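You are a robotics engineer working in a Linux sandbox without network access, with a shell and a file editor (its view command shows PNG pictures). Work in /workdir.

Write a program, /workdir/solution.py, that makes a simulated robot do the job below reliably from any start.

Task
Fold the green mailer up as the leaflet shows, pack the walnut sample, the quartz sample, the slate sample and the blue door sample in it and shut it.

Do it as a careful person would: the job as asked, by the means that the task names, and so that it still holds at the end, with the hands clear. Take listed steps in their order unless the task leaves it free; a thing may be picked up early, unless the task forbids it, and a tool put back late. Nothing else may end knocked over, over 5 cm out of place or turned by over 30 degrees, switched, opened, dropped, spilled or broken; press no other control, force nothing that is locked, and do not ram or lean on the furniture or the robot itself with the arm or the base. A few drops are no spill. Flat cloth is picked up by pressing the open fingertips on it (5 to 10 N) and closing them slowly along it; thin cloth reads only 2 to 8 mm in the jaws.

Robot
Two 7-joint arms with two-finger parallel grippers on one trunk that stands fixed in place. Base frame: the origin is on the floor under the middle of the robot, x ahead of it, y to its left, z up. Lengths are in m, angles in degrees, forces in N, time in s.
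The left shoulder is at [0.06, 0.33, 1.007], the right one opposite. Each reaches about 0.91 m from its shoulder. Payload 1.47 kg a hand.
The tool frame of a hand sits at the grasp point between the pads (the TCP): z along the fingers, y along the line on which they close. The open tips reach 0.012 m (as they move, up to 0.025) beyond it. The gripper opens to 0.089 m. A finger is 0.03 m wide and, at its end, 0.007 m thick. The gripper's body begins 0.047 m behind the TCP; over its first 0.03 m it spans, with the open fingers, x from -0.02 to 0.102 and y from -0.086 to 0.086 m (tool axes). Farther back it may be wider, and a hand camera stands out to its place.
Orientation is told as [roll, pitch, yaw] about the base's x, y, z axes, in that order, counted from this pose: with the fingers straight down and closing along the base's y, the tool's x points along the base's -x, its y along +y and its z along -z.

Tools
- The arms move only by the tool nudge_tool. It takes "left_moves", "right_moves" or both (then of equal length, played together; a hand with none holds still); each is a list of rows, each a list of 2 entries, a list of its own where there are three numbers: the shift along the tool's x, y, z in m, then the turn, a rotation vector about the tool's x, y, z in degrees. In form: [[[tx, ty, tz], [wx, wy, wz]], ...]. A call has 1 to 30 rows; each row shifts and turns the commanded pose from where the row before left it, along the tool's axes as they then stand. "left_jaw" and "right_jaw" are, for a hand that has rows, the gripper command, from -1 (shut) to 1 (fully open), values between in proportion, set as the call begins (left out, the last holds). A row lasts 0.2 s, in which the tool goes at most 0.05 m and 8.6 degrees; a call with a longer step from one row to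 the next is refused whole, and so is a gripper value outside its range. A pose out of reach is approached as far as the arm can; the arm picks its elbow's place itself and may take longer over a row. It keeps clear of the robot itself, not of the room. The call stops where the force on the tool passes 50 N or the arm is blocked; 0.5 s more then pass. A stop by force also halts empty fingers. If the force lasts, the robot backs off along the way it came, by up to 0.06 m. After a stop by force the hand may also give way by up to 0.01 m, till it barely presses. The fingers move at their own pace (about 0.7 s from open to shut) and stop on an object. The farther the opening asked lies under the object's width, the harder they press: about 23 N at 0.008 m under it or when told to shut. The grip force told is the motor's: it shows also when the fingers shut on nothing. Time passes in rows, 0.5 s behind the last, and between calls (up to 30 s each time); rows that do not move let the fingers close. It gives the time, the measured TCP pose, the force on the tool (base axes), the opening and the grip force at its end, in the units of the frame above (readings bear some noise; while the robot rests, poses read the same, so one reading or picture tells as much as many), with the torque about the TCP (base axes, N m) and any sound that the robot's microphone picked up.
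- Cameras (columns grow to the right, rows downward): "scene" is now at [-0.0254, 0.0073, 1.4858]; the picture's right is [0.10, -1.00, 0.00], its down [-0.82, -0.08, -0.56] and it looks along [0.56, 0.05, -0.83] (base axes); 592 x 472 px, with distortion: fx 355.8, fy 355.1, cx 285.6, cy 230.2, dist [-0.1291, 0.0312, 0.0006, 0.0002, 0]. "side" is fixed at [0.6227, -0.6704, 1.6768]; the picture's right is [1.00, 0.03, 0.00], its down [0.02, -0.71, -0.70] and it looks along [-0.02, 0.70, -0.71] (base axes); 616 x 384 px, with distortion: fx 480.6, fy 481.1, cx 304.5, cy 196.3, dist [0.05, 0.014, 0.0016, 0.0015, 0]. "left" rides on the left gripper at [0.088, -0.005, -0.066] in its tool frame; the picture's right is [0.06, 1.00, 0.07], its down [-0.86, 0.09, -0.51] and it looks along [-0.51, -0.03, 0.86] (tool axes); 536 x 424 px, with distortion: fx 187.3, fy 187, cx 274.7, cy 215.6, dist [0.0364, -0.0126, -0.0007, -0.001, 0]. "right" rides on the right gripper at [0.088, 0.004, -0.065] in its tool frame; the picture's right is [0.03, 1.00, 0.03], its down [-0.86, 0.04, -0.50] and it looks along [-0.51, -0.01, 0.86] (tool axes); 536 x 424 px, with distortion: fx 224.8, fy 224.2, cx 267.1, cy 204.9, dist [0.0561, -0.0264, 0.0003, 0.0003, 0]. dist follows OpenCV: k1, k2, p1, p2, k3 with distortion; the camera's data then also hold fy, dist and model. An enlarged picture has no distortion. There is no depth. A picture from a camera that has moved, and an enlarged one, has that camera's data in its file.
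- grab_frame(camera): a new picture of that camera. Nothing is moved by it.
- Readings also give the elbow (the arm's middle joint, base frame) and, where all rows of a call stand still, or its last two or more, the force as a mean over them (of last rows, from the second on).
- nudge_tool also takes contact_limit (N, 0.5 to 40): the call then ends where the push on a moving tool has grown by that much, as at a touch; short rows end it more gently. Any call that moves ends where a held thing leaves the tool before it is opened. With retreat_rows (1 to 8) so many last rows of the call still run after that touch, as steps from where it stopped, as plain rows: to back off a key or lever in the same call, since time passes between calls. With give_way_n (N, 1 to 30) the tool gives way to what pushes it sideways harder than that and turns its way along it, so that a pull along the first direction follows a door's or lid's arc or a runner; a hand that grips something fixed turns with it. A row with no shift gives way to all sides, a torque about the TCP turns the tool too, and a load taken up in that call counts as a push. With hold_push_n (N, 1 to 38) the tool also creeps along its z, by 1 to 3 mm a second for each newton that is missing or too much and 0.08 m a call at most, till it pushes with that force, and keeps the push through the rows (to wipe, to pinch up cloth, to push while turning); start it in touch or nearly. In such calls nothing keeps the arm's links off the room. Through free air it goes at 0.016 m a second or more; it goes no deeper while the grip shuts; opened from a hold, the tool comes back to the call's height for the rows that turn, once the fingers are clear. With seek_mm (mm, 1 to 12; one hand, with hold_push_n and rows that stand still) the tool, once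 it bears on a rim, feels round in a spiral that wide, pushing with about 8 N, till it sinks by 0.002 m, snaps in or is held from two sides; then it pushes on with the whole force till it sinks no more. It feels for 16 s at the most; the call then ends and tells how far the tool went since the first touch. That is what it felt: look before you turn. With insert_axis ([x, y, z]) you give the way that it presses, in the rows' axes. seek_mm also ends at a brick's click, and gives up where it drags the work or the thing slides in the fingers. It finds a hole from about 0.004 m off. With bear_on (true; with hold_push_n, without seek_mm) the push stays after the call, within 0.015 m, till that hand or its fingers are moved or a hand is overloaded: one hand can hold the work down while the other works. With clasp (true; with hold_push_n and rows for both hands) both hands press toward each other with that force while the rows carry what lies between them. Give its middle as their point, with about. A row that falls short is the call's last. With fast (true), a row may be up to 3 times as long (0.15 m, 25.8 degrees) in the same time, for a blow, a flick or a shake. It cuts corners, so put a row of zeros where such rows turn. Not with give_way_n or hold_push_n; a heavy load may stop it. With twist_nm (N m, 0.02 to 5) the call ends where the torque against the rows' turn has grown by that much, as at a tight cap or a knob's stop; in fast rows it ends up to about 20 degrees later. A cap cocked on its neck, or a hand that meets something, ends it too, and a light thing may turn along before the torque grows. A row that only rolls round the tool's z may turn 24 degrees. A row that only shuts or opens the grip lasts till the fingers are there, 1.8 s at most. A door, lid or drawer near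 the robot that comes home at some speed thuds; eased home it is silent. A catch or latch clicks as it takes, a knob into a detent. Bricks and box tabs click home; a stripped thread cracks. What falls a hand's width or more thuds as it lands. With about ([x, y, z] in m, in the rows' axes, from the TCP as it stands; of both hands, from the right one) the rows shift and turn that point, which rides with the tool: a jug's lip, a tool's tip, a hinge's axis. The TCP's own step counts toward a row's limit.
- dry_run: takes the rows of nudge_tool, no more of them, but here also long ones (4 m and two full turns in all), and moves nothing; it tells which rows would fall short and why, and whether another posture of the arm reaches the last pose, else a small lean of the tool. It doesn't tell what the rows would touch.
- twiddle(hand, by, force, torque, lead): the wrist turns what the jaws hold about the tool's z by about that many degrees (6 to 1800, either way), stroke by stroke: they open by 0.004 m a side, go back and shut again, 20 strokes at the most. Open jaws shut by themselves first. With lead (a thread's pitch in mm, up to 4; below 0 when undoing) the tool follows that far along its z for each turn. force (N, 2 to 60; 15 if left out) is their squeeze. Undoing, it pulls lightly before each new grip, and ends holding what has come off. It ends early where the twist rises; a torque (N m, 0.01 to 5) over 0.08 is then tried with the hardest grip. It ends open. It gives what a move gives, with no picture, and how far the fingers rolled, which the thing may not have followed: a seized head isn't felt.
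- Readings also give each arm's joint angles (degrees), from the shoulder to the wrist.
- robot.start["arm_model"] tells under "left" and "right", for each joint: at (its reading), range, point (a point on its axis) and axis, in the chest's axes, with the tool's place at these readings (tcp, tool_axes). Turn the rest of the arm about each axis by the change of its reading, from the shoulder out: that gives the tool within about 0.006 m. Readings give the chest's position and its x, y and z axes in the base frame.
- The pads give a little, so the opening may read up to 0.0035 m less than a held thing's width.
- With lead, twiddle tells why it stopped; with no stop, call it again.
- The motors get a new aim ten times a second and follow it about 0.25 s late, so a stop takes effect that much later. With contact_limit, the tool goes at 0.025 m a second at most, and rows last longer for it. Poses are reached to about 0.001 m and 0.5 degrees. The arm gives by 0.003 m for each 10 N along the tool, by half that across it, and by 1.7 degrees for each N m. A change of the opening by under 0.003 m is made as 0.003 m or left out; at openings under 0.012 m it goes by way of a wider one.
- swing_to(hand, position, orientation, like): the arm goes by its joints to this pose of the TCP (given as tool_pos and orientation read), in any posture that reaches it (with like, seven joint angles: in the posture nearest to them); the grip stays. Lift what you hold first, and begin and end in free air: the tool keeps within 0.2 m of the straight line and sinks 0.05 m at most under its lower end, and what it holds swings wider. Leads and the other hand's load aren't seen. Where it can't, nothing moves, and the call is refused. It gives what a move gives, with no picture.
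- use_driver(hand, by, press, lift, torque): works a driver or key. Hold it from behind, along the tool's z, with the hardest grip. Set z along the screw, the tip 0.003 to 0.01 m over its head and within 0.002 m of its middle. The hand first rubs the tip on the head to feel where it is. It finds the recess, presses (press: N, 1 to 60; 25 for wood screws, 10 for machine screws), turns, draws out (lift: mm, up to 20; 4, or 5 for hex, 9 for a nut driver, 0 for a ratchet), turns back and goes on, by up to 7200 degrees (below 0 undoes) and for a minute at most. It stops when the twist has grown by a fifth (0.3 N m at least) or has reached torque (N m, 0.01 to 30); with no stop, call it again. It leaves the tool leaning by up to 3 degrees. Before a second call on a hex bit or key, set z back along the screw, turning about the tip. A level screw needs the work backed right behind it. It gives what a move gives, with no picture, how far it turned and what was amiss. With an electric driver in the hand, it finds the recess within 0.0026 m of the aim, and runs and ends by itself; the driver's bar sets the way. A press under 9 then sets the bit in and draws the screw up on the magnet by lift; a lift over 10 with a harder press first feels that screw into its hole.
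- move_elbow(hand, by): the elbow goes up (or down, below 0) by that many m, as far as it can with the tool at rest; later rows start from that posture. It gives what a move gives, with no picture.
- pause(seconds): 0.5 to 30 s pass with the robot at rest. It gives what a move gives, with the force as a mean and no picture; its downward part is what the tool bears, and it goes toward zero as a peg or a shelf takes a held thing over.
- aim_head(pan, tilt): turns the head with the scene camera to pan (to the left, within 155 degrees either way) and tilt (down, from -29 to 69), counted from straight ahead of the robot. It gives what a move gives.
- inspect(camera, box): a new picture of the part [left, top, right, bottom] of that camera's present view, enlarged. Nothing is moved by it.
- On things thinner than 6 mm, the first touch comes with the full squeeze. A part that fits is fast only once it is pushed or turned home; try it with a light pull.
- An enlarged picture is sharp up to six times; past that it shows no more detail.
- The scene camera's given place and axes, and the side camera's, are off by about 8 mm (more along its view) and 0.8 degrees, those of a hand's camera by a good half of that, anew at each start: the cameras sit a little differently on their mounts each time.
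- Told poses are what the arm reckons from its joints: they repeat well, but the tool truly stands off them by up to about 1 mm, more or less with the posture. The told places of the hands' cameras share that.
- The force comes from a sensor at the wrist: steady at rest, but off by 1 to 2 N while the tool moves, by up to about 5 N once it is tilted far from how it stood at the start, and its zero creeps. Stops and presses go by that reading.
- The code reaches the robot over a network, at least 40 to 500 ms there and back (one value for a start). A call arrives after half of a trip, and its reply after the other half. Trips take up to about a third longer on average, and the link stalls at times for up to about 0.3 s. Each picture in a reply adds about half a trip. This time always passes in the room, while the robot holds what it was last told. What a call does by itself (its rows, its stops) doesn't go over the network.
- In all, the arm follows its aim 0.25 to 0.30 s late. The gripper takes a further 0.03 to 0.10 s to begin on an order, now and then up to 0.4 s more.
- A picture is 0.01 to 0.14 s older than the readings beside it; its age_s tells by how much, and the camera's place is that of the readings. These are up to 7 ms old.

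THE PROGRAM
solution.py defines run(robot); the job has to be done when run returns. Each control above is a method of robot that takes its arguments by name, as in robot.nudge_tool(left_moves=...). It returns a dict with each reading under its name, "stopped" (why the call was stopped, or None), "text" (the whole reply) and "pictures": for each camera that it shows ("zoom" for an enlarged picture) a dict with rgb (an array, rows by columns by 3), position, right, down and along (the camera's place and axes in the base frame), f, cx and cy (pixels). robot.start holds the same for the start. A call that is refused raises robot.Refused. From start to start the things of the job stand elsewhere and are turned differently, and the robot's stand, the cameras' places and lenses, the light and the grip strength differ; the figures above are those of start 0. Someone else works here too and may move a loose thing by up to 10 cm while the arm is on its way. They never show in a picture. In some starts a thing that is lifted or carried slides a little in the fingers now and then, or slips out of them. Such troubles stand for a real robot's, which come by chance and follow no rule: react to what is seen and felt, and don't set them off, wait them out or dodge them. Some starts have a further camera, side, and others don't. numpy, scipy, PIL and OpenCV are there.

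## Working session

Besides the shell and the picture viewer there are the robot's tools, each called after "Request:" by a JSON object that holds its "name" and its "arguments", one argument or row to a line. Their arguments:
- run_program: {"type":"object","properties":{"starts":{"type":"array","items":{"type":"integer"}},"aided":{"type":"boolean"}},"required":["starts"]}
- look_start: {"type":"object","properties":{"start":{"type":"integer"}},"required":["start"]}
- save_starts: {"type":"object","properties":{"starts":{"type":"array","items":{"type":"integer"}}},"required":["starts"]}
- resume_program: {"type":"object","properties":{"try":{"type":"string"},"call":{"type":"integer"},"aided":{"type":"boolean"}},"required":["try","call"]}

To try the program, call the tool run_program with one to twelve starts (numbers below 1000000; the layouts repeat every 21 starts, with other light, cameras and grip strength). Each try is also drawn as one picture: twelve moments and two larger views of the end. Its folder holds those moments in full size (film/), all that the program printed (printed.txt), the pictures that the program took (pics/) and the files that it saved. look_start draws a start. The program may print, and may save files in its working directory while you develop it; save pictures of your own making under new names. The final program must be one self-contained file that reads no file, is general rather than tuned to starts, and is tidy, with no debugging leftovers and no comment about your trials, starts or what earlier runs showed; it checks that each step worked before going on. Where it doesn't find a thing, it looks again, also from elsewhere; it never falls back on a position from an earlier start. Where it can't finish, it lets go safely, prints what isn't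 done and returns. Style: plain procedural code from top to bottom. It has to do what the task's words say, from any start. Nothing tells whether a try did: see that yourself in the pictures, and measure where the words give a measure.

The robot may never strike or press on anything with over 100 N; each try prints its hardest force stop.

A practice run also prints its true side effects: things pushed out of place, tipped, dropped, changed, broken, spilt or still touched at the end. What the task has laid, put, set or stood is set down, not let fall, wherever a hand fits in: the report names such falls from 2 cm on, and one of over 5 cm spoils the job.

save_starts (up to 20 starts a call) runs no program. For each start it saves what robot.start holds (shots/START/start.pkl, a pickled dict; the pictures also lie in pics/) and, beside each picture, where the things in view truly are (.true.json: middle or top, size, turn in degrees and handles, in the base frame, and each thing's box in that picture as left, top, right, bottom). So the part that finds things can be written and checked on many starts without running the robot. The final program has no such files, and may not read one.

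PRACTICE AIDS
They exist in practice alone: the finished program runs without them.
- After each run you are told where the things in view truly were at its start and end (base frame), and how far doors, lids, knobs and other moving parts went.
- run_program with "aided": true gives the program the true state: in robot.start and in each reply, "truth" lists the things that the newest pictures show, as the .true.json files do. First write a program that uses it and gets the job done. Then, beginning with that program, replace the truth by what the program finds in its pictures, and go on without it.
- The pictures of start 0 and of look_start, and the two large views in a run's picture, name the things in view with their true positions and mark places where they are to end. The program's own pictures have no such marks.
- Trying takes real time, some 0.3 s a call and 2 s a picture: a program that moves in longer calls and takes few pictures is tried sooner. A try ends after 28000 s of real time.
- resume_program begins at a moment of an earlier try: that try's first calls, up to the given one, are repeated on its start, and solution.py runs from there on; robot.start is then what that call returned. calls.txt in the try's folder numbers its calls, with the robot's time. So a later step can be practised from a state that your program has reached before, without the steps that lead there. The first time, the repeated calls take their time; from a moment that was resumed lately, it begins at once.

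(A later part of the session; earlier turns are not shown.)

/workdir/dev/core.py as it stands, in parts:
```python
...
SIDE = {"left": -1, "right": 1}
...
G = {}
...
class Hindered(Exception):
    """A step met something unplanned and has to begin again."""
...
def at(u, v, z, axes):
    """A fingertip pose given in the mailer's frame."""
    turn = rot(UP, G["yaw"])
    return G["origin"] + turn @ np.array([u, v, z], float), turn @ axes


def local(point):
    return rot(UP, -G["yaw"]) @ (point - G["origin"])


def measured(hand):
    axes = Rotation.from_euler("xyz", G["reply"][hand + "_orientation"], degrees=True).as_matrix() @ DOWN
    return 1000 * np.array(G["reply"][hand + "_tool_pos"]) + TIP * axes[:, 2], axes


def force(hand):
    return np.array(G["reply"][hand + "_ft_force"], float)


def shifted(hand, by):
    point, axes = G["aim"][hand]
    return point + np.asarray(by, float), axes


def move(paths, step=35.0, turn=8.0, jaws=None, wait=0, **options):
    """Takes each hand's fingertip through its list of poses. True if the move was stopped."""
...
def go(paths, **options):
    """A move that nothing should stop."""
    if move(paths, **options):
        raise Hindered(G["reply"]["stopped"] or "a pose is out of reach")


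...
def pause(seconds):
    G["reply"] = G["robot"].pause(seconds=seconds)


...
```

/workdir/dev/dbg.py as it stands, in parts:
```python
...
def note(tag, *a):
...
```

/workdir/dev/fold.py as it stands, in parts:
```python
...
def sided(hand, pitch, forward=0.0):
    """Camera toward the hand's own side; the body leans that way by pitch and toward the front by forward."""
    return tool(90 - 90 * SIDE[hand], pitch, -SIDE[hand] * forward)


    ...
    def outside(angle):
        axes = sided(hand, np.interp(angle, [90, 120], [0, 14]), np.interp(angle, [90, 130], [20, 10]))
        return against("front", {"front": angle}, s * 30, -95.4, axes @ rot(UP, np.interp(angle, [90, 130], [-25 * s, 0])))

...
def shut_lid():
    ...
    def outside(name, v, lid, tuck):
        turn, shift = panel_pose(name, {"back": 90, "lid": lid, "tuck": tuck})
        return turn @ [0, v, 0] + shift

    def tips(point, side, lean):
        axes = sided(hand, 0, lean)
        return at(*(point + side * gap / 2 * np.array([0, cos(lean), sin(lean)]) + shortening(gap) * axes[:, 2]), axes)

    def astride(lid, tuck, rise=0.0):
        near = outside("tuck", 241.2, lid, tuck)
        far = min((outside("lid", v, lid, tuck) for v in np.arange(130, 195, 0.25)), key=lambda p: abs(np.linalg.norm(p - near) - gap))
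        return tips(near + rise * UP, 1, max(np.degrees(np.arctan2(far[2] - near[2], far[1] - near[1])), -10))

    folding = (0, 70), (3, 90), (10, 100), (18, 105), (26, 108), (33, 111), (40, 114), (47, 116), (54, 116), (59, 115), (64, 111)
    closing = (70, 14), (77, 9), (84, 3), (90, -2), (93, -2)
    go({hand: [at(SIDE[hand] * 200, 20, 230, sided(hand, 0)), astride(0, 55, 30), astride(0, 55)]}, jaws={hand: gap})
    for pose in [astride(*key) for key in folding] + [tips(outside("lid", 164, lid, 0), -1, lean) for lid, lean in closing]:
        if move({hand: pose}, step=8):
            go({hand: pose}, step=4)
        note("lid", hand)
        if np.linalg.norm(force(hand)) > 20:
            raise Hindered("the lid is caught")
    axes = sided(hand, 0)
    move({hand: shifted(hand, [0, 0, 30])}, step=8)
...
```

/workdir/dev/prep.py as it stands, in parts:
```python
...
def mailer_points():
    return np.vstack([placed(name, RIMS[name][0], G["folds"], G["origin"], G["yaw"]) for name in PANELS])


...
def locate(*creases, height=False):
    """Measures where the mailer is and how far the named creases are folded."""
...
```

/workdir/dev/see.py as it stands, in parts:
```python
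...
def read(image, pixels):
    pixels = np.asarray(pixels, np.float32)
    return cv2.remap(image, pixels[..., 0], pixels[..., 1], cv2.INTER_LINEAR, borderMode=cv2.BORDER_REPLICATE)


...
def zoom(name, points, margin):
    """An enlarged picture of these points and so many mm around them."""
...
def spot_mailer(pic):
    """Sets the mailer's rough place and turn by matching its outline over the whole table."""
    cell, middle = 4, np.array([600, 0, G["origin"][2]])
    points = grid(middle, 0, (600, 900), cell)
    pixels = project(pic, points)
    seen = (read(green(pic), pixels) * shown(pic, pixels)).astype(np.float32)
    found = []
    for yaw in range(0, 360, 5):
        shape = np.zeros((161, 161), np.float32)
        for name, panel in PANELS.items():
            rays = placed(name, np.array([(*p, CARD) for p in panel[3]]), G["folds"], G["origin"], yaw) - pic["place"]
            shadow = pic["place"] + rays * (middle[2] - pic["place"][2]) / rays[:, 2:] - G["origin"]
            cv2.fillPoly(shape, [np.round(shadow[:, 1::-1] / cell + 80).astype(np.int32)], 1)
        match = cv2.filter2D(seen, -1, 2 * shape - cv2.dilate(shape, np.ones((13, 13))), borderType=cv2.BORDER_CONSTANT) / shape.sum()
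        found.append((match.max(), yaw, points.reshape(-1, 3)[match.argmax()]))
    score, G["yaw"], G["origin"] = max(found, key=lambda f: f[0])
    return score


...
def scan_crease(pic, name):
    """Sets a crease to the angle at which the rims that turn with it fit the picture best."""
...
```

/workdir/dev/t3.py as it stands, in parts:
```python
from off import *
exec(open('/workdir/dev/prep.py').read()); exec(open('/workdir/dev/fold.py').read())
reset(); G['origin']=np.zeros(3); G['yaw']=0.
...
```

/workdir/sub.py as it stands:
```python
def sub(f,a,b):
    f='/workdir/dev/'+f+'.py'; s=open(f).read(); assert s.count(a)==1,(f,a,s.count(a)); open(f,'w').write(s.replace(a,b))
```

```bash
cd /workdir && ./lg 055_start3 "shut the" 150 | grep -E "^==| lid [lr]|locate|HIND" | head -14 ; python3 - <<'E'
from sub import sub
sub('see','for yaw in range(0, 360, 5):\n        shape','for yaw in G["yaw"] + np.arange(-60, 61, 5) if G["folds"] else range(0, 360, 5):\n        shape')
a=open('dev/fold.py').read()
i=a.index('    go({hand: [at(SIDE[hand] * 200, 20, 230'); 
a=a[:i]+'''    axes, first = sided(hand, 0), max(G["folds"]["lid"], 0)
    go({hand: at(SIDE[hand] * 200, 20, 230, axes)}, jaws={hand: gap})
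    if first < 75:
        go({hand: [astride(first, 55, 30), astride(first, 55)]})
        for pose in [astride(max(lid, min(first, 54)), tuck) for lid, tuck in folding] + [tips(outside("lid", 164, lid, 0), -1, lean) for lid, lean in closing]:
            if move({hand: pose}, step=8):
                go({hand: pose}, step=4)
            note("lid", hand)
            if np.linalg.norm(force(hand)) > 20:
                raise Hindered("the lid is caught")
        move({hand: shifted(hand, [0, 0, 30])}, step=8)
    go({hand: at(0, -38, 95, axes)}, jaws={hand: 0}, wait=3)
    move({hand: at(0, -38, 55, axes)}, step=4, contact_limit=8)
    note("home", hand)
    pause(3)
    height = local(measured(hand)[0])[2]
    go({hand: at(0, -38, 80, axes)}, step=5)
    go({hand: [at(0, -38, 120, axes), at(SIDE[hand] * 210, 0, 100, sided(hand, 30))]}, jaws={hand: 89}, wait=10)
    note("check", hand)
    G["folds"].update(lid=89, tuck=90)
    locate()
    pic = zoom(hand, mailer_points(), 30)
    scan_crease(pic, "lid")
    note("locate", pic, 1.0, ["lid"])
    return height < 61 and G["folds"]["lid"] > 82
'''
open('dev/fold.py','w').write(a)
E
./rs; nproc
```

```text
== shut the lid 390 821.6
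#392 lid r 0.8,45.2,166.9 e 0.8,1.4,0.1 F 0.1,-0.5,0.8 w45.2 Lin=62 Lwg=84 Rwg=82 T=73 |-0.2,-0.3,0.1,0.1
#393 lid r 0.8,36.5,154.5 e 0.8,0.4,0.4 F 0.3,-0.9,2.1 w45.5 Lin=62 Lwg=84 lid=3 Rwg=82 T=89 |-0.2,-0.3,0.1,0.1
#394 lid r 1.0,26.2,143.7 e 1.0,0.7,0.3 F -0.4,-0.5,2.6 w45.5 Lin=62 Lwg=84 lid=7 Rwg=82 T=100 |-0.2,-0.3,0.1,0.1
#395 lid r 0.8,15.4,134.0 e 0.8,0.5,0.6 F 0.1,-0.8,2.7 w45.5 Lin=63 Lwg=84 lid=11 Rwg=82 T=106 |-0.2,-0.3,0.1,0.1
#396 lid r 0.9,9.2,126.7 e 0.9,3.6,3.6 F -0.6,2.3,5.5 w46.9 Lin=66 Lwg=84 lid=14 Rwg=82 T=108 |-0.2,-0.3,0.1,0.1
#397 lid r 0.9,3.1,117.7 e 0.9,4.0,4.4 F 0.1,2.2,6.1 w46.9 Lin=77 Lwg=84 lid=16 Rwg=82 T=118 |-0.1,-6.6,0.1,-0.4
#398 lid r 0.9,-1.6,110.0 e 0.9,4.2,5.4 F -0.1,3.0,7.1 w46.9 Lin=79 Lwg=83 lid=17 Rwg=82 T=125 |-0.7,-12.3,0.1,-0.4
#399 lid r 0.2,-6.3,99.6 e 0.2,3.5,3.0 F -0.5,1.8,4.6 w46.9 Lin=70 Lwg=82 lid=14 Rwg=82 T=129 |-1.0,-22.7,0.1,-0.4
#400 lid r 1.1,-10.5,91.3 e 1.1,3.4,2.5 F -0.1,1.6,2.6 w46.9 Lin=68 Lwg=82 lid=10 Rwg=82 T=124 |-0.7,-31.1,0.1,0.1
#401 lid r 1.1,-14.1,86.1 e 1.1,2.6,2.9 F 0.8,1.5,4.5 w46.9 Lin=68 Lwg=82 lid=12 Rwg=82 T=116 |-0.8,-34.7,0.1,0.1
#402 lid r 0.2,-17.3,82.8 e 0.2,3.7,4.7 F -0.3,3.1,7.1 w47.9 Lin=78 Lwg=82 lid=18 Rwg=82 T=116 |-1.0,-36.8,0.1,-0.4
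#403 lid r 0.4,-17.1,81.7 e 0.4,3.7,8.5 F 1.0,0.1,11.4 w47.9 Lin=73 Lwg=82 lid=15 Rwg=82 T=111 |-1.0,-36.8,0.1,-0.4
#404 lid r 0.2,-15.6,83.4 e 0.2,7.8,14.6 F 4.1,-0.5,20.8 w47.9 Lin=68 Lwg=81 lid=11 Rwg=82 T=111 |-1.0,-36.8,0.1,-0.4
2
```

Request:
{"name": "run_program", "arguments": {
  "starts": [4,5,6,8,9,12,14,15,16],
  "aided": true
}}

```text
start 4: the program ran to its end; ended at 1134 s after 499 calls; force stops 0; side effects: none; picture: runs/058_start4/film.png
truly, at the start (base frame, m): green mailer middle [0.574, -0.293, 0.738], turned -85.0 degrees; walnut sample middle [0.714, -0.015, 0.744], turned -108.0 degrees; green mailer inside top [0.578, -0.293, 0.739], turned -85.0 degrees; quartz sample middle [0.609, -0.618, 0.744], turned 40.0 degrees; slate sample middle [0.538, 0.105, 0.744], turned 134.0 degrees; blue door sample middle [0.439, -0.491, 0.744], turned -40.0 degrees; green mailer left inner wall middle [0.556, -0.103, 0.738], turned to -0.0 degrees (shut 90.0, open 0.0); green mailer left wall top middle [0.559, -0.134, 0.738], turned to -0.0 degrees (shut 90.0, open 0.0); green mailer left front ear middle [0.485, -0.184, 0.738], turned to -0.0 degrees (shut 90.0, open 0.0); green mailer left outer wall middle [0.562, -0.167, 0.738], turned to -0.0 degrees (shut 90.0, open 0.0); green mailer right front ear middle [0.507, -0.418, 0.738], turned to -0.0 degrees (shut 90.0, open 0.0); green mailer left back ear middle [0.642, -0.169, 0.738], turned to 0.0 degrees (shut 90.0, open 0.0); green mailer right wall top middle [0.59, -0.453, 0.738], turned to -0.0 degrees (shut 90.0, open 0.0); green mailer right inner wall middle [0.593, -0.484, 0.738], turned to -0.0 degrees (shut 90.0, open 0.0); green mailer front wall middle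 [0.495, -0.301, 0.738], turned to 0.0 degrees (shut 90.0, open 0.0); green mailer right outer wall middle [0.586, -0.42, 0.738], turned to -0.0 degrees (shut 90.0, open 0.0)
truly, at the end (base frame, m): green mailer middle [0.58, -0.052, 0.738], turned -92.0 degrees; walnut sample middle [0.609, -0.018, 0.747], turned -93.0 degrees; green mailer inside top [0.584, -0.052, 0.739], turned -92.0 degrees; quartz sample middle [0.56, -0.015, 0.747], turned -93.0 degrees; slate sample middle [0.605, -0.09, 0.747], turned -92.0 degrees; blue door sample middle [0.558, -0.087, 0.747], turned 88.0 degrees
truly, parts that move: green mailer left inner wall turns from 90 (shut) to 0 (open) degrees: -0 at the start, -0 to 107.8 on the way, 85.2 at the end; green mailer left wall top turns from 90 (shut) to 0 (open) degrees: -0 at the start, -0 to 99 on the way, 93.9 at the end; green mailer left front ear turns from 90 (shut) to 0 (open) degrees: -0 at the start, -27.9 to 145.9 on the way, 89.4 at the end; green mailer left outer wall turns from 90 (shut) to 0 (open) degrees: -0 at the start, -0 to 90.5 on the way, 89.5 at the end; green mailer right front ear turns from 90 (shut) to 0 (open) degrees: -0 at the start, -27.9 to 145.7 on the way, 89.4 at the end; green mailer left back ear turns from 90 (shut) to 0 (open) degrees: 0 at the start, -23.3 to 141.5 on the way, 89.4 at the end; green mailer right wall top turns from 90 (shut) to 0 (open) degrees: -0 at the start, -0 to 96.1 on the way, 94.3 at the end; green mailer right inner wall turns from 90 (shut) to 0 (open) degrees: -0 at the start, -0 to 108.7 on the way, 85 at the end

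start 5: the program ran to its end; ended at 939 s after 410 calls; force stops 0; side effects: none; picture: runs/058_start5/film.png
truly, at the start (base frame, m): green mailer middle [0.598, 0.201, 0.747], turned -143.0 degrees; walnut sample middle [0.385, 0.305, 0.753], turned 106.0 degrees; green mailer inside top [0.6, 0.198, 0.748], turned -143.0 degrees; quartz sample middle [0.757, -0.251, 0.753], turned 136.0 degrees; slate sample middle [0.612, 0.496, 0.753], turned 42.0 degrees; blue door sample middle [0.562, -0.102, 0.753], turned 151.0 degrees; green mailer right front ear middle [0.457, 0.192, 0.747], turned to -0.0 degrees (shut 90.0, open 0.0); green mailer front wall middle [0.549, 0.265, 0.747], turned to 0.0 degrees (shut 90.0, open 0.0); green mailer right outer wall middle [0.497, 0.123, 0.747], turned to -0.0 degrees (shut 90.0, open 0.0); green mailer right wall top middle [0.471, 0.104, 0.747], turned to -0.0 degrees (shut 90.0, open 0.0); green mailer left front ear middle [0.643, 0.335, 0.747], turned to -0.0 degrees (shut 90.0, open 0.0); green mailer right inner wall middle [0.446, 0.084, 0.747], turned to -0.0 degrees (shut 90.0, open 0.0); green mailer right back ear middle [0.553, 0.067, 0.747], turned to 0.0 degrees (shut 90.0, open 0.0); green mailer right lid wing middle [0.609, 0.008, 0.747], turned to 0.0 degrees (shut 90.0, open 0.0); green mailer left outer wall middle [0.699, 0.278, 0.747], turned to -0.0 degrees (shut 90.0, open 0.0); green mailer back wall middle [0.647, 0.137, 0.747], turned to -0.0 degrees (shut 90.0, open 0.0)
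truly, at the end (base frame, m): green mailer middle [0.521, 0.003, 0.747], turned -93.0 degrees; walnut sample middle [0.549, 0.036, 0.756], turned -92.0 degrees; green mailer inside top [0.525, 0.002, 0.748], turned -93.0 degrees; quartz sample middle [0.499, -0.033, 0.756], turned -93.0 degrees; slate sample middle [0.504, 0.039, 0.756], turned -93.0 degrees; blue door sample middle [0.545, -0.034, 0.756], turned -93.0 degrees
truly, parts that move: green mailer right front ear turns from 90 (shut) to 0 (open) degrees: -0 at the start, -28.8 to 144.6 on the way, 89.4 at the end; green mailer front wall turns from 90 (shut) to 0 (open) degrees: 0 at the start, -2.4 to 147.3 on the way, 89.4 at the end; green mailer right outer wall turns from 90 (shut) to 0 (open) degrees: -0 at the start, -0 to 91.3 on the way, 89.5 at the end; green mailer right wall top turns from 90 (shut) to 0 (open) degrees: -0 at the start, -0 to 94.9 on the way, 94.5 at the end; green mailer left front ear turns from 90 (shut) to 0 (open) degrees: -0 at the start, -28.8 to 145.3 on the way, 89.4 at the end; green mailer right inner wall turns from 90 (shut) to 0 (open) degrees: -0 at the start, -0 to 108.4 on the way, 84.7 at the end; green mailer right back ear turns from 90 (shut) to 0 (open) degrees: 0 at the start, -24.1 to 141.1 on the way, 89.5 at the end; green mailer right lid wing turns from 90 (shut) to 0 (open) degrees: 0 at the start, 0 to 146.5 on the way, 88.9 at the end

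start 6: the program ran to its end; ended at 743 s after 295 calls; force stops 0; side effects: none; picture: runs/058_start6/film.png
truly, at the start (base frame, m): green mailer middle [0.619, 0.135, 0.744], turned 63.0 degrees; walnut sample middle [0.56, -0.145, 0.75], turned -46.0 degrees; green mailer inside top [0.616, 0.137, 0.745], turned 63.0 degrees; quartz sample middle [0.676, 0.413, 0.75], turned -103.0 degrees; slate sample middle [0.717, -0.145, 0.75], turned 170.0 degrees; blue door sample middle [0.531, 0.485, 0.75], turned 95.0 degrees; green mailer right lid wing middle [0.526, 0.304, 0.744], turned to 0.0 degrees (shut 90.0, open 0.0); green mailer left inner wall middle [0.532, -0.036, 0.744], turned to -0.0 degrees (shut 90.0, open 0.0); green mailer left wall top middle [0.547, -0.008, 0.744], turned to -0.0 degrees (shut 90.0, open 0.0); green mailer left outer wall middle [0.561, 0.021, 0.744], turned to -0.0 degrees (shut 90.0, open 0.0); green mailer right back ear middle [0.602, 0.275, 0.744], turned to 0.0 degrees (shut 90.0, open 0.0); green mailer tuck flap middle [0.41, 0.241, 0.744], turned to -0.0 degrees (shut 90.0, open 0.0); green mailer left back ear middle [0.495, 0.066, 0.744], turned to 0.0 degrees (shut 90.0, open 0.0); green mailer lid middle [0.477, 0.207, 0.744], turned to -0.0 degrees (shut 90.0, open 0.0); green mailer left front ear middle [0.636, -0.006, 0.744], turned to -0.0 degrees (shut 90.0, open 0.0); green mailer left lid wing middle [0.428, 0.111, 0.744], turned to 0.0 degrees (shut 90.0, open 0.0)
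truly, at the end (base frame, m): green mailer middle [0.569, 0.03, 0.744], turned -90.0 degrees; walnut sample middle [0.599, -0.005, 0.753], turned 90.0 degrees; green mailer inside top [0.573, 0.03, 0.745], turned -90.0 degrees; quartz sample middle [0.676, 0.413, 0.75], turned -103.0 degrees; slate sample middle [0.675, -0.405, 0.75], turned 168.0 degrees; blue door sample middle [0.531, 0.485, 0.75], turned 95.0 degrees; green mailer left lid wing middle [0.621, 0.138, 0.852], turned to 0.7 degrees (shut 90.0, open 0.0); green mailer left wall top middle [0.569, 0.125, 0.802], turned to 94.1 degrees (shut 90.0, open 0.0); green mailer left front ear middle [0.54, 0.125, 0.771], turned to 89.4 degrees (shut 90.0, open 0.0); green mailer left outer wall middle [0.569, 0.129, 0.773], turned to 89.5 degrees (shut 90.0, open 0.0); green mailer left inner wall middle [0.569, 0.121, 0.773], turned to 85.2 degrees (shut 90.0, open 0.0); green mailer left back ear middle [0.599, 0.125, 0.772], turned to 89.4 degrees (shut 90.0, open 0.0)
truly, parts that move: green mailer right lid wing turns from 90 (shut) to 0 (open) degrees: 0 at the start, 0 to 5.7 on the way, 1.4 at the end; green mailer left inner wall turns from 90 (shut) to 0 (open) degrees: -0 at the start, -0 to 108.6 on the way, 85.2 at the end; green mailer left wall top turns from 90 (shut) to 0 (open) degrees: -0 at the start, -0 to 100 on the way, 94.1 at the end; green mailer left outer wall turns from 90 (shut) to 0 (open) degrees: -0 at the start, -0 to 90.5 on the way, 89.5 at the end; green mailer right back ear turns from 90 (shut) to 0 (open) degrees: 0 at the start, -22.9 to 142.4 on the way, 89.4 at the end; green mailer tuck flap turns from 90 (shut) to 0 (open) degrees: -0 at the start, -0 to 2.3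 on the way, 1.2 at the end; green mailer left back ear turns from 90 (shut) to 0 (open) degrees: 0 at the start, -22.9 to 144.1 on the way, 89.4 at the end; green mailer lid turns from 90 (shut) to 0 (open) degrees: -0 at the start, -0 to 11.9 on the way, 1 at the end

start 8: the program ran to its end; ended at 1091 s after 469 calls; force stops 0; side effects: none; picture: runs/058_start8/film.png
truly, at the start (base frame, m): green mailer middle [0.58, -0.156, 0.732], turned 89.0 degrees; walnut sample middle [0.553, -0.402, 0.738], turned 164.0 degrees; green mailer inside top [0.576, -0.156, 0.733], turned 89.0 degrees; quartz sample middle [0.779, 0.012, 0.738], turned 54.0 degrees; slate sample middle [0.623, 0.154, 0.738], turned -24.0 degrees; blue door sample middle [0.428, -0.337, 0.738], turned 89.0 degrees; green mailer right inner wall middle [0.582, 0.035, 0.732], turned to 0.0 degrees (shut 90.0, open 0.0); green mailer left lid wing middle [0.418, -0.262, 0.732], turned to 0.0 degrees (shut 90.0, open 0.0); green mailer right back ear middle [0.502, -0.038, 0.732], turned to 0.0 degrees (shut 90.0, open 0.0); green mailer right lid wing middle [0.421, -0.046, 0.732], turned to 0.0 degrees (shut 90.0, open 0.0); green mailer left back ear middle [0.499, -0.273, 0.732], turned to 0.0 degrees (shut 90.0, open 0.0); green mailer right wall top middle [0.582, 0.003, 0.732], turned to -0.0 degrees (shut 90.0, open 0.0); green mailer right outer wall middle [0.581, -0.029, 0.732], turned to -0.0 degrees (shut 90.0, open 0.0); green mailer left wall top middle [0.577, -0.316, 0.732], turned to -0.0 degrees (shut 90.0, open 0.0); green mailer left inner wall middle [0.577, -0.348, 0.732], turned to -0.0 degrees (shut 90.0, open 0.0); green mailer left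 outer wall middle [0.578, -0.284, 0.732], turned to -0.0 degrees (shut 90.0, open 0.0)
truly, at the end (base frame, m): green mailer middle [0.557, -0.021, 0.732], turned -91.0 degrees; walnut sample middle [0.535, -0.058, 0.741], turned -90.0 degrees; green mailer inside top [0.561, -0.021, 0.733], turned -91.0 degrees; quartz sample middle [0.537, 0.013, 0.741], turned -91.0 degrees; slate sample middle [0.581, -0.059, 0.741], turned -91.0 degrees; blue door sample middle [0.583, 0.014, 0.741], turned -91.0 degrees
truly, parts that move: green mailer right inner wall turns from 90 (shut) to 0 (open) degrees: 0 at the start, 0 to 109 on the way, 84.9 at the end; green mailer left lid wing turns from 90 (shut) to 0 (open) degrees: 0 at the start, 0 to 148.4 on the way, 88.9 at the end; green mailer right back ear turns from 90 (shut) to 0 (open) degrees: 0 at the start, -23.1 to 142.5 on the way, 89.5 at the end; green mailer right lid wing turns from 90 (shut) to 0 (open) degrees: 0 at the start, 0 to 147.5 on the way, 88.9 at the end; green mailer left back ear turns from 90 (shut) to 0 (open) degrees: 0 at the start, -23.1 to 144.4 on the way, 89.4 at the end; green mailer right wall top turns from 90 (shut) to 0 (open) degrees: -0 at the start, -0 to 97.9 on the way, 94.4 at the end; green mailer right outer wall turns from 90 (shut) to 0 (open) degrees: -0 at the start, -0 to 91.1 on the way, 89.5 at the end; green mailer left wall top turns from 90 (shut) to 0 (open) degrees: -0 at the start, -0 to 100 on the way, 94 at the end

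start 9: the program ran to its end; ended at 933 s after 435 calls; force stops 0; side effects: none; picture: runs/058_start9/film.png
truly, at the start (base frame, m): green mailer middle [0.632, 0.17, 0.734], turned 158.0 degrees; walnut sample middle [0.523, 0.528, 0.74], turned 81.0 degrees; green mailer inside top [0.63, 0.166, 0.735], turned 158.0 degrees; quartz sample middle [0.747, 0.432, 0.74], turned 106.0 degrees; slate sample middle [0.639, -0.106, 0.74], turned -96.0 degrees; blue door sample middle [0.511, -0.184, 0.74], turned 121.0 degrees; green mailer right front ear middle [0.553, 0.287, 0.734], turned to -0.0 degrees (shut 90.0, open 0.0); green mailer right inner wall middle [0.455, 0.241, 0.734], turned to -0.0 degrees (shut 90.0, open 0.0); green mailer right wall top middle [0.484, 0.23, 0.734], turned to -0.0 degrees (shut 90.0, open 0.0); green mailer right outer wall middle [0.514, 0.218, 0.734], turned to -0.0 degrees (shut 90.0, open 0.0); green mailer front wall middle [0.662, 0.244, 0.734], turned to 0.0 degrees (shut 90.0, open 0.0); green mailer right lid wing middle [0.472, 0.062, 0.734], turned to 0.0 degrees (shut 90.0, open 0.0); green mailer right back ear middle [0.494, 0.141, 0.734], turned to 0.0 degrees (shut 90.0, open 0.0); green mailer tuck flap middle [0.544, -0.048, 0.734], turned to -0.0 degrees (shut 90.0, open 0.0); green mailer lid middle [0.572, 0.022, 0.734], turned to -0.0 degrees (shut 90.0, open 0.0); green mailer back wall middle [0.602, 0.095, 0.734], turned to -0.0 degrees (shut 90.0, open 0.0)
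truly, at the end (base frame, m): green mailer middle [0.536, 0.04, 0.734], turned -93.0 degrees; walnut sample middle [0.519, 0.075, 0.743], turned -93.0 degrees; green mailer inside top [0.54, 0.04, 0.735], turned -93.0 degrees; quartz sample middle [0.516, 0.005, 0.743], turned -93.0 degrees; slate sample middle [0.564, 0.074, 0.743], turned -92.0 degrees; blue door sample middle [0.561, 0.002, 0.743], turned -93.0 degrees
truly, parts that move: green mailer right front ear turns from 90 (shut) to 0 (open) degrees: -0 at the start, -27.9 to 145.3 on the way, 89.4 at the end; green mailer right inner wall turns from 90 (shut) to 0 (open) degrees: -0 at the start, -0 to 109.1 on the way, 84.9 at the end; green mailer right wall top turns from 90 (shut) to 0 (open) degrees: -0 at the start, -0 to 98.1 on the way, 94.4 at the end; green mailer right outer wall turns from 90 (shut) to 0 (open) degrees: -0 at the start, -0 to 90.6 on the way, 89.5 at the end; green mailer front wall turns from 90 (shut) to 0 (open) degrees: 0 at the start, -2.4 to 146.8 on the way, 89.3 at the end; green mailer right lid wing turns from 90 (shut) to 0 (open) degrees: 0 at the start, 0 to 145.5 on the way, 88.9 at the end; green mailer right back ear turns from 90 (shut) to 0 (open) degrees: 0 at the start, -23.8 to 142.3 on the way, 89.5 at the end; green mailer tuck flap turns from 90 (shut) to 0 (open) degrees: -0 at the start, -1.4 to 119 on the way, 88.1 at the end

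start 12: the program ran to its end; ended at 931 s after 433 calls; force stops 0; side effects: none; picture: runs/058_start12/film.png
truly, at the start (base frame, m): green mailer middle [0.603, 0.04, 0.737], turned -129.0 degrees; walnut sample middle [0.579, 0.403, 0.744], turned 38.0 degrees; green mailer inside top [0.606, 0.037, 0.739], turned -129.0 degrees; quartz sample middle [0.786, 0.252, 0.744], turned -148.0 degrees; slate sample middle [0.651, -0.249, 0.744], turned -125.0 degrees; blue door sample middle [0.594, -0.349, 0.744], turned -121.0 degrees; green mailer right inner wall middle [0.484, -0.109, 0.737], turned to 0.0 degrees (shut 90.0, open 0.0); green mailer right wall top middle [0.503, -0.085, 0.737], turned to -0.0 degrees (shut 90.0, open 0.0); green mailer right back ear middle [0.592, -0.101, 0.737], turned to 0.0 degrees (shut 90.0, open 0.0); green mailer right lid wing middle [0.66, -0.144, 0.737], turned to 0.0 degrees (shut 90.0, open 0.0); green mailer right outer wall middle [0.524, -0.06, 0.737], turned to -0.0 degrees (shut 90.0, open 0.0); green mailer left front ear middle [0.615, 0.181, 0.737], turned to -0.0 degrees (shut 90.0, open 0.0); green mailer front wall middle [0.541, 0.09, 0.737], turned to 0.0 degrees (shut 90.0, open 0.0); green mailer right front ear middle [0.468, -0.002, 0.737], turned to -0.0 degrees (shut 90.0, open 0.0); green mailer back wall middle [0.666, -0.011, 0.737], turned to -0.0 degrees (shut 90.0, open 0.0); green mailer lid middle [0.728, -0.06, 0.737], turned to -0.0 degrees (shut 90.0, open 0.0)
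truly, at the end (base frame, m): green mailer middle [0.578, 0.004, 0.737], turned -90.0 degrees; walnut sample middle [0.605, 0.038, 0.747], turned -89.0 degrees; green mailer inside top [0.582, 0.004, 0.739], turned -90.0 degrees; quartz sample middle [0.606, -0.034, 0.747], turned -89.0 degrees; slate sample middle [0.558, 0.038, 0.747], turned 90.0 degrees; blue door sample middle [0.56, -0.034, 0.747], turned -90.0 degrees
truly, parts that move: green mailer right inner wall turns from 90 (shut) to 0 (open) degrees: 0 at the start, 0 to 108.9 on the way, 85.3 at the end; green mailer right wall top turns from 90 (shut) to 0 (open) degrees: -0 at the start, -0 to 94.1 on the way, 94 at the end; green mailer right back ear turns from 90 (shut) to 0 (open) degrees: 0 at the start, -23.5 to 141.6 on the way, 89.4 at the end; green mailer right lid wing turns from 90 (shut) to 0 (open) degrees: 0 at the start, 0 to 145.1 on the way, 82.6 at the end; green mailer right outer wall turns from 90 (shut) to 0 (open) degrees: -0 at the start, -0 to 91.2 on the way, 89.5 at the end; green mailer left front ear turns from 90 (shut) to 0 (open) degrees: -0 at the start, -24.3 to 147 on the way, 89.4 at the end; green mailer front wall turns from 90 (shut) to 0 (open) degrees: 0 at the start, -2.8 to 145.2 on the way, 90 at the end; green mailer right front ear turns from 90 (shut) to 0 (open) degrees: -0 at the start, -24.3 to 144.5 on the way, 89.4 at the end

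start 14: the program ran to its end; ended at 1039 s after 437 calls; force stops 0; side effects: none; picture: runs/058_start14/film.png
truly, at the start (base frame, m): green mailer middle [0.557, 0.035, 0.744], turned 103.0 degrees; walnut sample middle [0.501, 0.373, 0.75], turned -151.0 degrees; green mailer inside top [0.553, 0.034, 0.745], turned 103.0 degrees; quartz sample middle [0.739, -0.103, 0.75], turned -17.0 degrees; slate sample middle [0.601, -0.218, 0.75], turned 23.0 degrees; blue door sample middle [0.611, 0.482, 0.75], turned 59.0 degrees; green mailer left lid wing middle [0.425, -0.106, 0.744], turned to 0.0 degrees (shut 90.0, open 0.0); green mailer left back ear middle [0.506, -0.097, 0.744], turned to 0.0 degrees (shut 90.0, open 0.0); green mailer lid middle [0.401, -0.001, 0.744], turned to -0.0 degrees (shut 90.0, open 0.0); green mailer back wall middle [0.478, 0.017, 0.744], turned to -0.0 degrees (shut 90.0, open 0.0); green mailer left outer wall middle [0.585, -0.089, 0.744], turned to -0.0 degrees (shut 90.0, open 0.0); green mailer left wall top middle [0.592, -0.121, 0.744], turned to -0.0 degrees (shut 90.0, open 0.0); green mailer left inner wall middle [0.599, -0.151, 0.744], turned to -0.0 degrees (shut 90.0, open 0.0); green mailer tuck flap middle [0.328, -0.017, 0.744], turned to -0.0 degrees (shut 90.0, open 0.0); green mailer right back ear middle [0.453, 0.132, 0.744], turned to 0.0 degrees (shut 90.0, open 0.0); green mailer right inner wall middle [0.514, 0.222, 0.744], turned to -0.0 degrees (shut 90.0, open 0.0)
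truly, at the end (base frame, m): green mailer middle [0.532, 0.033, 0.744], turned -90.0 degrees; green mailer inside top [0.536, 0.033, 0.745], turned -90.0 degrees; quartz sample middle [0.56, -0.004, 0.753], turned -90.0 degrees; slate sample middle [0.561, 0.07, 0.753], turned 90.0 degrees; blue door sample middle [0.51, 0.069, 0.753], turned -91.0 degrees
truly, parts that move: green mailer left lid wing turns from 90 (shut) to 0 (open) degrees: 0 at the start, 0 to 147.9 on the way, 88.9 at the end; green mailer left back ear turns from 90 (shut) to 0 (open) degrees: 0 at the start, -26.2 to 142.7 on the way, 89.5 at the end; green mailer lid turns from 90 (shut) to 0 (open) degrees: -0 at the start, -4.6 to 91.5 on the way, 91.5 at the end; green mailer back wall turns from 90 (shut) to 0 (open) degrees: -0 at the start, -0.1 to 147.5 on the way, 91 at the end; green mailer left outer wall turns from 90 (shut) to 0 (open) degrees: -0 at the start, -0 to 90.5 on the way, 89.5 at the end; green mailer left wall top turns from 90 (shut) to 0 (open) degrees: -0 at the start, -0 to 99.7 on the way, 94 at the end; green mailer left inner wall turns from 90 (shut) to 0 (open) degrees: -0 at the start, -0 to 108.8 on the way, 85.3 at the end; green mailer tuck flap turns from 90 (shut) to 0 (open) degrees: -0 at the start, -1.6 to 116.7 on the way, 88 at the end

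start 15: the program ran to its end; ended at 1125 s after 451 calls; force stops 0; side effects: none; picture: runs/058_start15/film.png
truly, at the start (base frame, m): green mailer middle [0.539, 0.171, 0.735], turned -92.0 degrees; walnut sample middle [0.72, -0.092, 0.742], turned -120.0 degrees; green mailer inside top [0.543, 0.171, 0.737], turned -92.0 degrees; quartz sample middle [0.576, 0.484, 0.742], turned -173.0 degrees; slate sample middle [0.369, 0.389, 0.742], turned -170.0 degrees; blue door sample middle [0.811, -0.029, 0.742], turned -64.0 degrees; green mailer right inner wall middle [0.532, -0.02, 0.735], turned to -0.0 degrees (shut 90.0, open 0.0); green mailer right wall top middle [0.533, 0.011, 0.735], turned to -0.0 degrees (shut 90.0, open 0.0); green mailer right outer wall middle [0.534, 0.043, 0.735], turned to -0.0 degrees (shut 90.0, open 0.0); green mailer right back ear middle [0.614, 0.051, 0.735], turned to 0.0 degrees (shut 90.0, open 0.0); green mailer right front ear middle [0.456, 0.057, 0.735], turned to -0.0 degrees (shut 90.0, open 0.0); green mailer right lid wing middle [0.695, 0.057, 0.735], turned to 0.0 degrees (shut 90.0, open 0.0); green mailer back wall middle [0.62, 0.168, 0.735], turned to -0.0 degrees (shut 90.0, open 0.0); green mailer front wall middle [0.459, 0.174, 0.735], turned to 0.0 degrees (shut 90.0, open 0.0); green mailer left front ear middle [0.464, 0.291, 0.735], turned to -0.0 degrees (shut 90.0, open 0.0); green mailer lid middle [0.698, 0.165, 0.735], turned to -0.0 degrees (shut 90.0, open 0.0)
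truly, at the end (base frame, m): green mailer middle [0.516, 0.034, 0.735], turned -92.0 degrees; walnut sample middle [0.543, 0.068, 0.745], turned 88.0 degrees; green mailer inside top [0.52, 0.034, 0.737], turned -92.0 degrees; quartz sample middle [0.497, 0.069, 0.745], turned 88.0 degrees; slate sample middle [0.497, -0.001, 0.745], turned 88.0 degrees; blue door sample middle [0.541, -0.006, 0.745], turned -91.0 degrees
truly, parts that move: green mailer right inner wall turns from 90 (shut) to 0 (open) degrees: -0 at the start, -0 to 109.1 on the way, 84.9 at the end; green mailer right wall top turns from 90 (shut) to 0 (open) degrees: -0 at the start, -0 to 98.3 on the way, 94.4 at the end; green mailer right outer wall turns from 90 (shut) to 0 (open) degrees: -0 at the start, -0 to 90.8 on the way, 89.5 at the end; green mailer right back ear turns from 90 (shut) to 0 (open) degrees: 0 at the start, -27.5 to 144.3 on the way, 89.5 at the end; green mailer right front ear turns from 90 (shut) to 0 (open) degrees: -0 at the start, -27.9 to 141.3 on the way, 89.4 at the end; green mailer right lid wing turns from 90 (shut) to 0 (open) degrees: 0 at the start, 0 to 146.6 on the way, 88.9 at the end; green mailer back wall turns from 90 (shut) to 0 (open) degrees: -0 at the start, -0.4 to 147.9 on the way, 91.1 at the end; green mailer front wall turns from 90 (shut) to 0 (open) degrees: 0 at the start, -2.9 to 146.7 on the way, 89.4 at the end

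start 16: the program ran to its end; ended at 1014 s after 468 calls; force stops 0; side effects: none; picture: runs/058_start16/film.png
truly, at the start (base frame, m): green mailer middle [0.553, -0.045, 0.736], turned -48.0 degrees; walnut sample middle [0.505, -0.335, 0.742], turned 152.0 degrees; green mailer inside top [0.556, -0.043, 0.737], turned -48.0 degrees; quartz sample middle [0.369, -0.394, 0.742], turned -100.0 degrees; slate sample middle [0.537, 0.306, 0.742], turned 90.0 degrees; blue door sample middle [0.789, 0.205, 0.742], turned 70.0 degrees; green mailer left back ear middle [0.533, 0.095, 0.736], turned to 0.0 degrees (shut 90.0, open 0.0); green mailer left wall top middle [0.446, 0.073, 0.736], turned to -0.0 degrees (shut 90.0, open 0.0); green mailer left outer wall middle [0.468, 0.049, 0.736], turned to -0.0 degrees (shut 90.0, open 0.0); green mailer left inner wall middle [0.425, 0.097, 0.736], turned to -0.0 degrees (shut 90.0, open 0.0); green mailer left lid wing middle [0.599, 0.142, 0.736], turned to 0.0 degrees (shut 90.0, open 0.0); green mailer left front ear middle [0.416, -0.011, 0.736], turned to -0.0 degrees (shut 90.0, open 0.0); green mailer back wall middle [0.613, 0.009, 0.736], turned to -0.0 degrees (shut 90.0, open 0.0); green mailer lid middle [0.672, 0.062, 0.736], turned to -0.0 degrees (shut 90.0, open 0.0); green mailer right front ear middle [0.573, -0.185, 0.736], turned to -0.0 degrees (shut 90.0, open 0.0); green mailer front wall middle [0.494, -0.099, 0.736], turned to 0.0 degrees (shut 90.0, open 0.0)
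truly, at the end (base frame, m): green mailer middle [0.504, -0.011, 0.736], turned -91.0 degrees; walnut sample middle [0.488, -0.048, 0.745], turned -91.0 degrees; green mailer inside top [0.508, -0.011, 0.737], turned -91.0 degrees; quartz sample middle [0.489, 0.025, 0.745], turned 90.0 degrees; slate sample middle [0.533, -0.051, 0.745], turned -91.0 degrees; blue door sample middle [0.533, 0.024, 0.745], turned 89.0 degrees
truly, parts that move: green mailer left back ear turns from 90 (shut) to 0 (open) degrees: 0 at the start, -25.4 to 142.2 on the way, 89.4 at the end; green mailer left wall top turns from 90 (shut) to 0 (open) degrees: -0 at the start, -0 to 99.8 on the way, 94 at the end; green mailer left outer wall turns from 90 (shut) to 0 (open) degrees: -0 at the start, -0 to 90.5 on the way, 89.5 at the end; green mailer left inner wall turns from 90 (shut) to 0 (open) degrees: -0 at the start, -0 to 108.9 on the way, 85.3 at the end; green mailer left lid wing turns from 90 (shut) to 0 (open) degrees: 0 at the start, 0 to 149.4 on the way, 88.9 at the end; green mailer left front ear turns from 90 (shut) to 0 (open) degrees: -0 at the start, -27.9 to 146.8 on the way, 89.4 at the end; green mailer back wall turns from 90 (shut) to 0 (open) degrees: -0 at the start, -0.1 to 147.2 on the way, 91.2 at the end; green mailer lid turns from 90 (shut) to 0 (open) degrees: -0 at the start, -4.3 to 91.5 on the way, 91.5 at the end
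```

```bash
cd /workdir; ./sm 058
```

```text
##### 058_start12
park park park rbwall@104 ffwall@122 fbwall@137 untangle flears@163 frears@190 lrside@208 click llside@235 click psamp@259 ftuck@369 flwing@385 frwing@397 slid@409 
   [411 nudge_tool] left hand out of reach, approached as far as the arm can: row 6 (row 6: the arm is stretched; short by 0.005 m and 0.0 degrees)
   HINDERED a pose is out of reach
   [413 nudge_tool] left hand out of reach, approached as far as the arm can: row 1 (row 1: the arm is stretched; short by 0.007 m and 0.0 degrees)
   [414 nudge_tool] left hand out of reach, approached as far as the arm can: row 2 (row 2: the arm is stretched; short by 0.009 m and 0.0 degrees)
 slid@419 
   [421 nudge_tool] left hand out of reach, approached as far as the arm can: row 6 (row 6: the arm is stretched; short by 0.006 m and 0.0 degrees)
   HINDERED a pose is out of reach
   [423 nudge_tool] left hand out of reach, approached as far as the arm can: row 1 (row 1: the arm is stretched; short by 0.007 m and 0.0 degrees)
   [424 nudge_tool] left hand out of reach, approached as far as the arm can: row 2 (row 2: the arm is stretched; short by 0.01 m and 0.0 degrees)
 slid@426 
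   [428 nudge_tool] left hand out of reach, approached as far as the arm can: row 6 (row 6: the arm is stretched; short by 0.005 m and 0.0 degrees)
   HINDERED a pose is out of reach
   [430 nudge_tool] left hand out of reach, approached as far as the arm can: row 1 (row 1: the arm is stretched; short by 0.007 m and 0.0 degrees)
   [431 nudge_tool] left hand out of reach, approached as far as the arm can: row 3 (row 3: the arm is stretched; short by 0.019 m and 0.0 degrees)
   <run_path>.Unfinished: could not shut the lid
##### 058_start14
park park park rbwall@114 ffwall@132 fbwall@147 flears@172 frears@190 lrside@208 click llside@235 click psamp@259 ftuck@368 flwing@384 frwing@396 slid@408 
   [423 nudge_tool] stopped in row 1 (left hand): the held thing left the tool
   DONE 1038.9
##### 058_start15
park park park park rbwall@127 ffwall@145 fbwall@160 flears@185 frears@203 lrside@221 click llside@248 click psamp@272 ftuck@382 flwing@398 frwing@410 slid@422 
   [437 nudge_tool] stopped in row 1 (left hand): the held thing left the tool
   DONE 1124.9
##### 058_start16
park 
   [33 nudge_tool] stopped in row 5 (right hand): the held thing left the tool
 park park rbwall@104 ffwall@122 fbwall@137 flears@162 untangle frears@181 lrside@199 click llside@226 click psamp@250 park ftuck@375 flwing@391 frwing@403 slid@415 
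   HINDERED the lid is caught
 slid@440 
   [458 nudge_tool] stopped in row 1 (right hand): the held thing left the tool
   DONE 1013.7
##### 058_start4
park park rbwall@96 ffwall@114 fbwall@129 flears@154 untangle frears@182 lrside@200 click llside@227 click psamp@251 park park park park park ftuck@430 flwing@446 frwing@458 slid@470 
   [488 nudge_tool] stopped in row 1 (right hand): the held thing left the tool
   DONE 1134.1
##### 058_start5
park rbwall@88 ffwall@106 fbwall@121 flears@146 frears@164 lrside@182 click llside@209 click psamp@233 ftuck@342 flwing@358 frwing@370 slid@382 
   [401 nudge_tool] stopped in row 4 (left hand): the held thing left the tool
   DONE 938.8
##### 058_start6
park park rbwall@106 ffwall@124 fbwall@139 flears@164 frears@191 lrside@209 click llside@236 click psamp@260 
   [268 swing_to] REFUSED it found no way there; nothing moved
   [293 swing_to] REFUSED it found no way there; nothing moved
   [295 swing_to] REFUSED it found no way there; nothing moved
   File "solution.py", line 632, in reach
   File "solution.py", line 125, in swing
   File "solution.py", line 201, in g
   Refused: it found no way there; nothing moved
   File "solution.py", line 1470, in pack
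   File "solution.py", line 1405, in fetch
   File "solution.py", line 831, in pick
   File "solution.py", line 636, in reach
   File "solution.py", line 125, in swing
   File "solution.py", line 201, in g
   Refused: it found no way there; nothing moved
##### 058_start8
park park park park rbwall@137 ffwall@155 fbwall@170 flears@195 untangle frears@223 lrside@241 click llside@268 click psamp@292 ftuck@400 flwing@416 frwing@428 slid@440 
   [455 nudge_tool] stopped in row 1 (right hand): the held thing left the tool
   DONE 1091.2
##### 058_start9
park park rbwall@97 ffwall@115 fbwall@130 flears@155 frears@173 lrside@191 click llside@218 click psamp@242 park ftuck@367 flwing@383 frwing@395 slid@407 
   [426 nudge_tool] stopped in row 4 (left hand): the held thing left the tool
   DONE 933.4
```

```bash
cd /workdir; ./lg 058_start6 "pack the" 170 "Traceback" | head -20; ./lg 058_start4 "pack the" 150 "fold the tuck" | grep -E "park|down|sample (left|right)"; ./lg 058_start16 "shut the" 150 | grep -E "^==| lid [lr]|locate|HIND|home" | sed -n '7,22p'; grep -h " table " runs/058_start{4,6}/log.txt
```

```text
runs/058_start6
== pack the samples 260 660.6
#264 sample scene 0.86 533,484 -84.0 b -2,1 -1
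#265 sample scene 0.83 672,-404 -12.0 s 3,-1 0
#266 sample scene 0.79 684,-281 -45.0 w 2,-0 0
#267 sample scene 0.72 676,412 78.0 q -0,1 -1
   [268 swing_to] REFUSED it found no way there; nothing moved
#272 sample right 0.70 686,-280 -45.0 w -0,-1 0
#277 locate 0.97 570,30,743 -90.1 |-0.3,-1.0,-0.0,0.0
#279 down r 34.3,27.6,11.3 e 0.0,0.0,0.0 F 0.1,0.6,1.8 w59.9 |-0.3,-1.0,-0.0,0.0
#284 locate 0.97 570,30,743 -90.1 |-0.3,-1.4,-0.0,0.1
inside [((0.9), '34,28,3', 16), ((0.81), '36,25,19', 16), ((0.28), '39,16,3', 40), ((0.0), '-20,-34,3', 16), ((0.0), '66,-20,3', 16), ((0.0), '-55,-34,3', 16)] 1
#290 sample scene 0.86 533,484 -84.0 b -2,1 -1
#291 sample scene 0.83 672,-404 -12.0 s 3,-1 0
#292 sample scene 0.72 676,412 78.0 q -0,1 -1
   [293 swing_to] REFUSED it found no way there; nothing moved
   [295 swing_to] REFUSED it found no way there; nothing moved
Traceback (most recent call last):
#261 sample left 0.83 675,262 -45.0 s -0,1 0
#269 down l 35.2,27.1,10.2 e 0.0,0.0,0.0 F 0.5,-0.4,-0.2 w60.1 |-0.8,0.2,0.4,-0.0
#285 sample right 0.75 690,-452 -69.0 w 0,0 1
#293 down r -34.3,27.0,10.5 e 0.0,0.0,0.0 F 0.1,-0.8,-0.5 w60.1 |-0.5,-0.2,0.4,0.3
#308 sample right 0.83 439,-490 -42.0 b -0,-1 2
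#315 down r 34.5,-20.3,5.6 e 0.0,0.0,0.0 F 0.2,-0.5,-0.4 w60.1 |-0.6,0.1,0.4,0.2
#329 sample right 0.83 609,-618 39.0 q -0,-0 1
#337 down r -35.2,-19.8,7.8 e 0.0,0.0,0.0 F 0.4,-0.6,-0.5 w60.1 |-0.4,-0.0,0.4,0.3
#357 park 857,-163,736 1012 right 342 -30 60 709,-365,736 302.0
#360 sample right 0.11 872,-182 84.0 s -270,92 5
#370 park 857,-163,736 1012 right 342 -30 60 709,-365,736 302.0
#373 sample right 0.12 890,-172 72.0 s -288,82 17
#383 park 857,-163,736 1011 right 342 -30 60 709,-365,736 302.0
#386 sample right 0.12 890,-172 72.0 s -288,82 17
#396 park 857,-163,736 1012 right 342 -30 60 709,-365,736 302.0
#399 sample right 0.12 875,-182 78.0 s -273,92 11
#410 park 857,-163,736 1012 right 342 -30 60 709,-365,736 302.0
#413 sample right 0.11 888,-171 72.0 s -286,81 17
#423 lid r 0.8,2.4,118.0 e 0.8,3.4,4.7 F -0.5,1.5,5.9 w46.4 Lwg=85 lid=20 Rwg=84 T=114 |0.2,-4.1,0.4,0.3
#424 lid r 0.6,-3.8,109.1 e 0.6,2.0,4.5 F 0.5,1.6,4.5 w46.4 Lwg=85 lid=28 Rwg=84 T=116 |0.2,-4.1,0.4,0.3
#425 lid r 0.4,-6.2,100.9 e 0.4,3.6,4.3 F -0.6,1.3,5.8 w46.4 Lwg=86 lid=33 Rwg=85 T=122 |0.2,-4.8,0.4,0.3
#426 lid r -0.1,-8.7,95.9 e -0.1,5.1,7.1 F -1.4,4.2,8.6 w46.8 Lwg=86 lid=34 Rwg=85 T=126 |-0.1,-7.8,0.4,-0.2
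#427 lid r 0.2,-11.5,91.7 e 0.2,5.3,8.4 F -0.8,4.2,10.1 w47.3 Lwg=86 lid=34 Rwg=85 T=128 |0.2,-12.1,0.4,0.3
#428 lid r -0.4,-15.0,87.3 e -0.4,5.9,9.3 F -1.1,5.6,9.6 w47.7 Lwg=86 lid=34 Rwg=86 T=127 |-0.4,-17.8,0.4,-0.3
#429 lid r -0.3,-14.5,84.0 e -0.3,6.4,10.8 F 0.1,4.3,12.4 w48.1 Lwg=86 lid=34 Rwg=86 T=130 |-0.1,-19.8,0.4,-0.3
#430 lid r -0.1,-14.0,82.3 e -0.1,9.5,13.4 F 0.4,7.0,16.2 w48.7 Lwg=86 lid=34 Rwg=86 T=132 |-0.1,-20.1,0.4,-0.3
#431 lid r -0.7,-19.1,77.2 e -0.7,6.0,12.6 F 2.6,-1.5,17.9 w48.7 Lwg=88 lid=49 Rwg=88 T=136 |-0.1,-20.1,0.4,-0.3
#432 lid r -0.7,-17.2,78.7 e -0.7,8.4,17.8 F 5.7,-1.2,25.6 w52.1 Lwg=88 lid=46 Rwg=88 T=136 |-0.1,-20.1,0.4,-0.3
HINDERED the lid is caught
#440 locate 0.84 505,-12,734 -90.7 lid:20 |0.2,-0.5,0.4,-0.3
== shut the lid 440 972.3
#443 lid r -0.1,6.5,149.0 e -0.1,-0.1,-0.5 F -0.6,0.1,-0.1 w45.1 Lwg=85 lid=18 Rwg=84 T=74 |-0.1,-0.2,0.4,0.1
#444 lid r 0.2,7.4,138.6 e 0.2,-0.7,0.1 F -1.3,-0.5,1.1 w45.1 Lwg=85 lid=19 Rwg=84 T=89 |-0.1,-0.2,0.4,0.1
#445 lid r 0.6,9.6,133.5 e 0.6,-0.7,0.2 F -0.6,-1.0,1.1 w45.1 Lwg=85 lid=20 Rwg=84 T=98 |-0.1,-0.2,0.4,0.1
#21 table edge 439 -13.5 ends -856,444 leaf 0.24 472,-236 -20
#21 table edge 420 1.5 ends -552,748 leaf 0.22 490,56 20
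```

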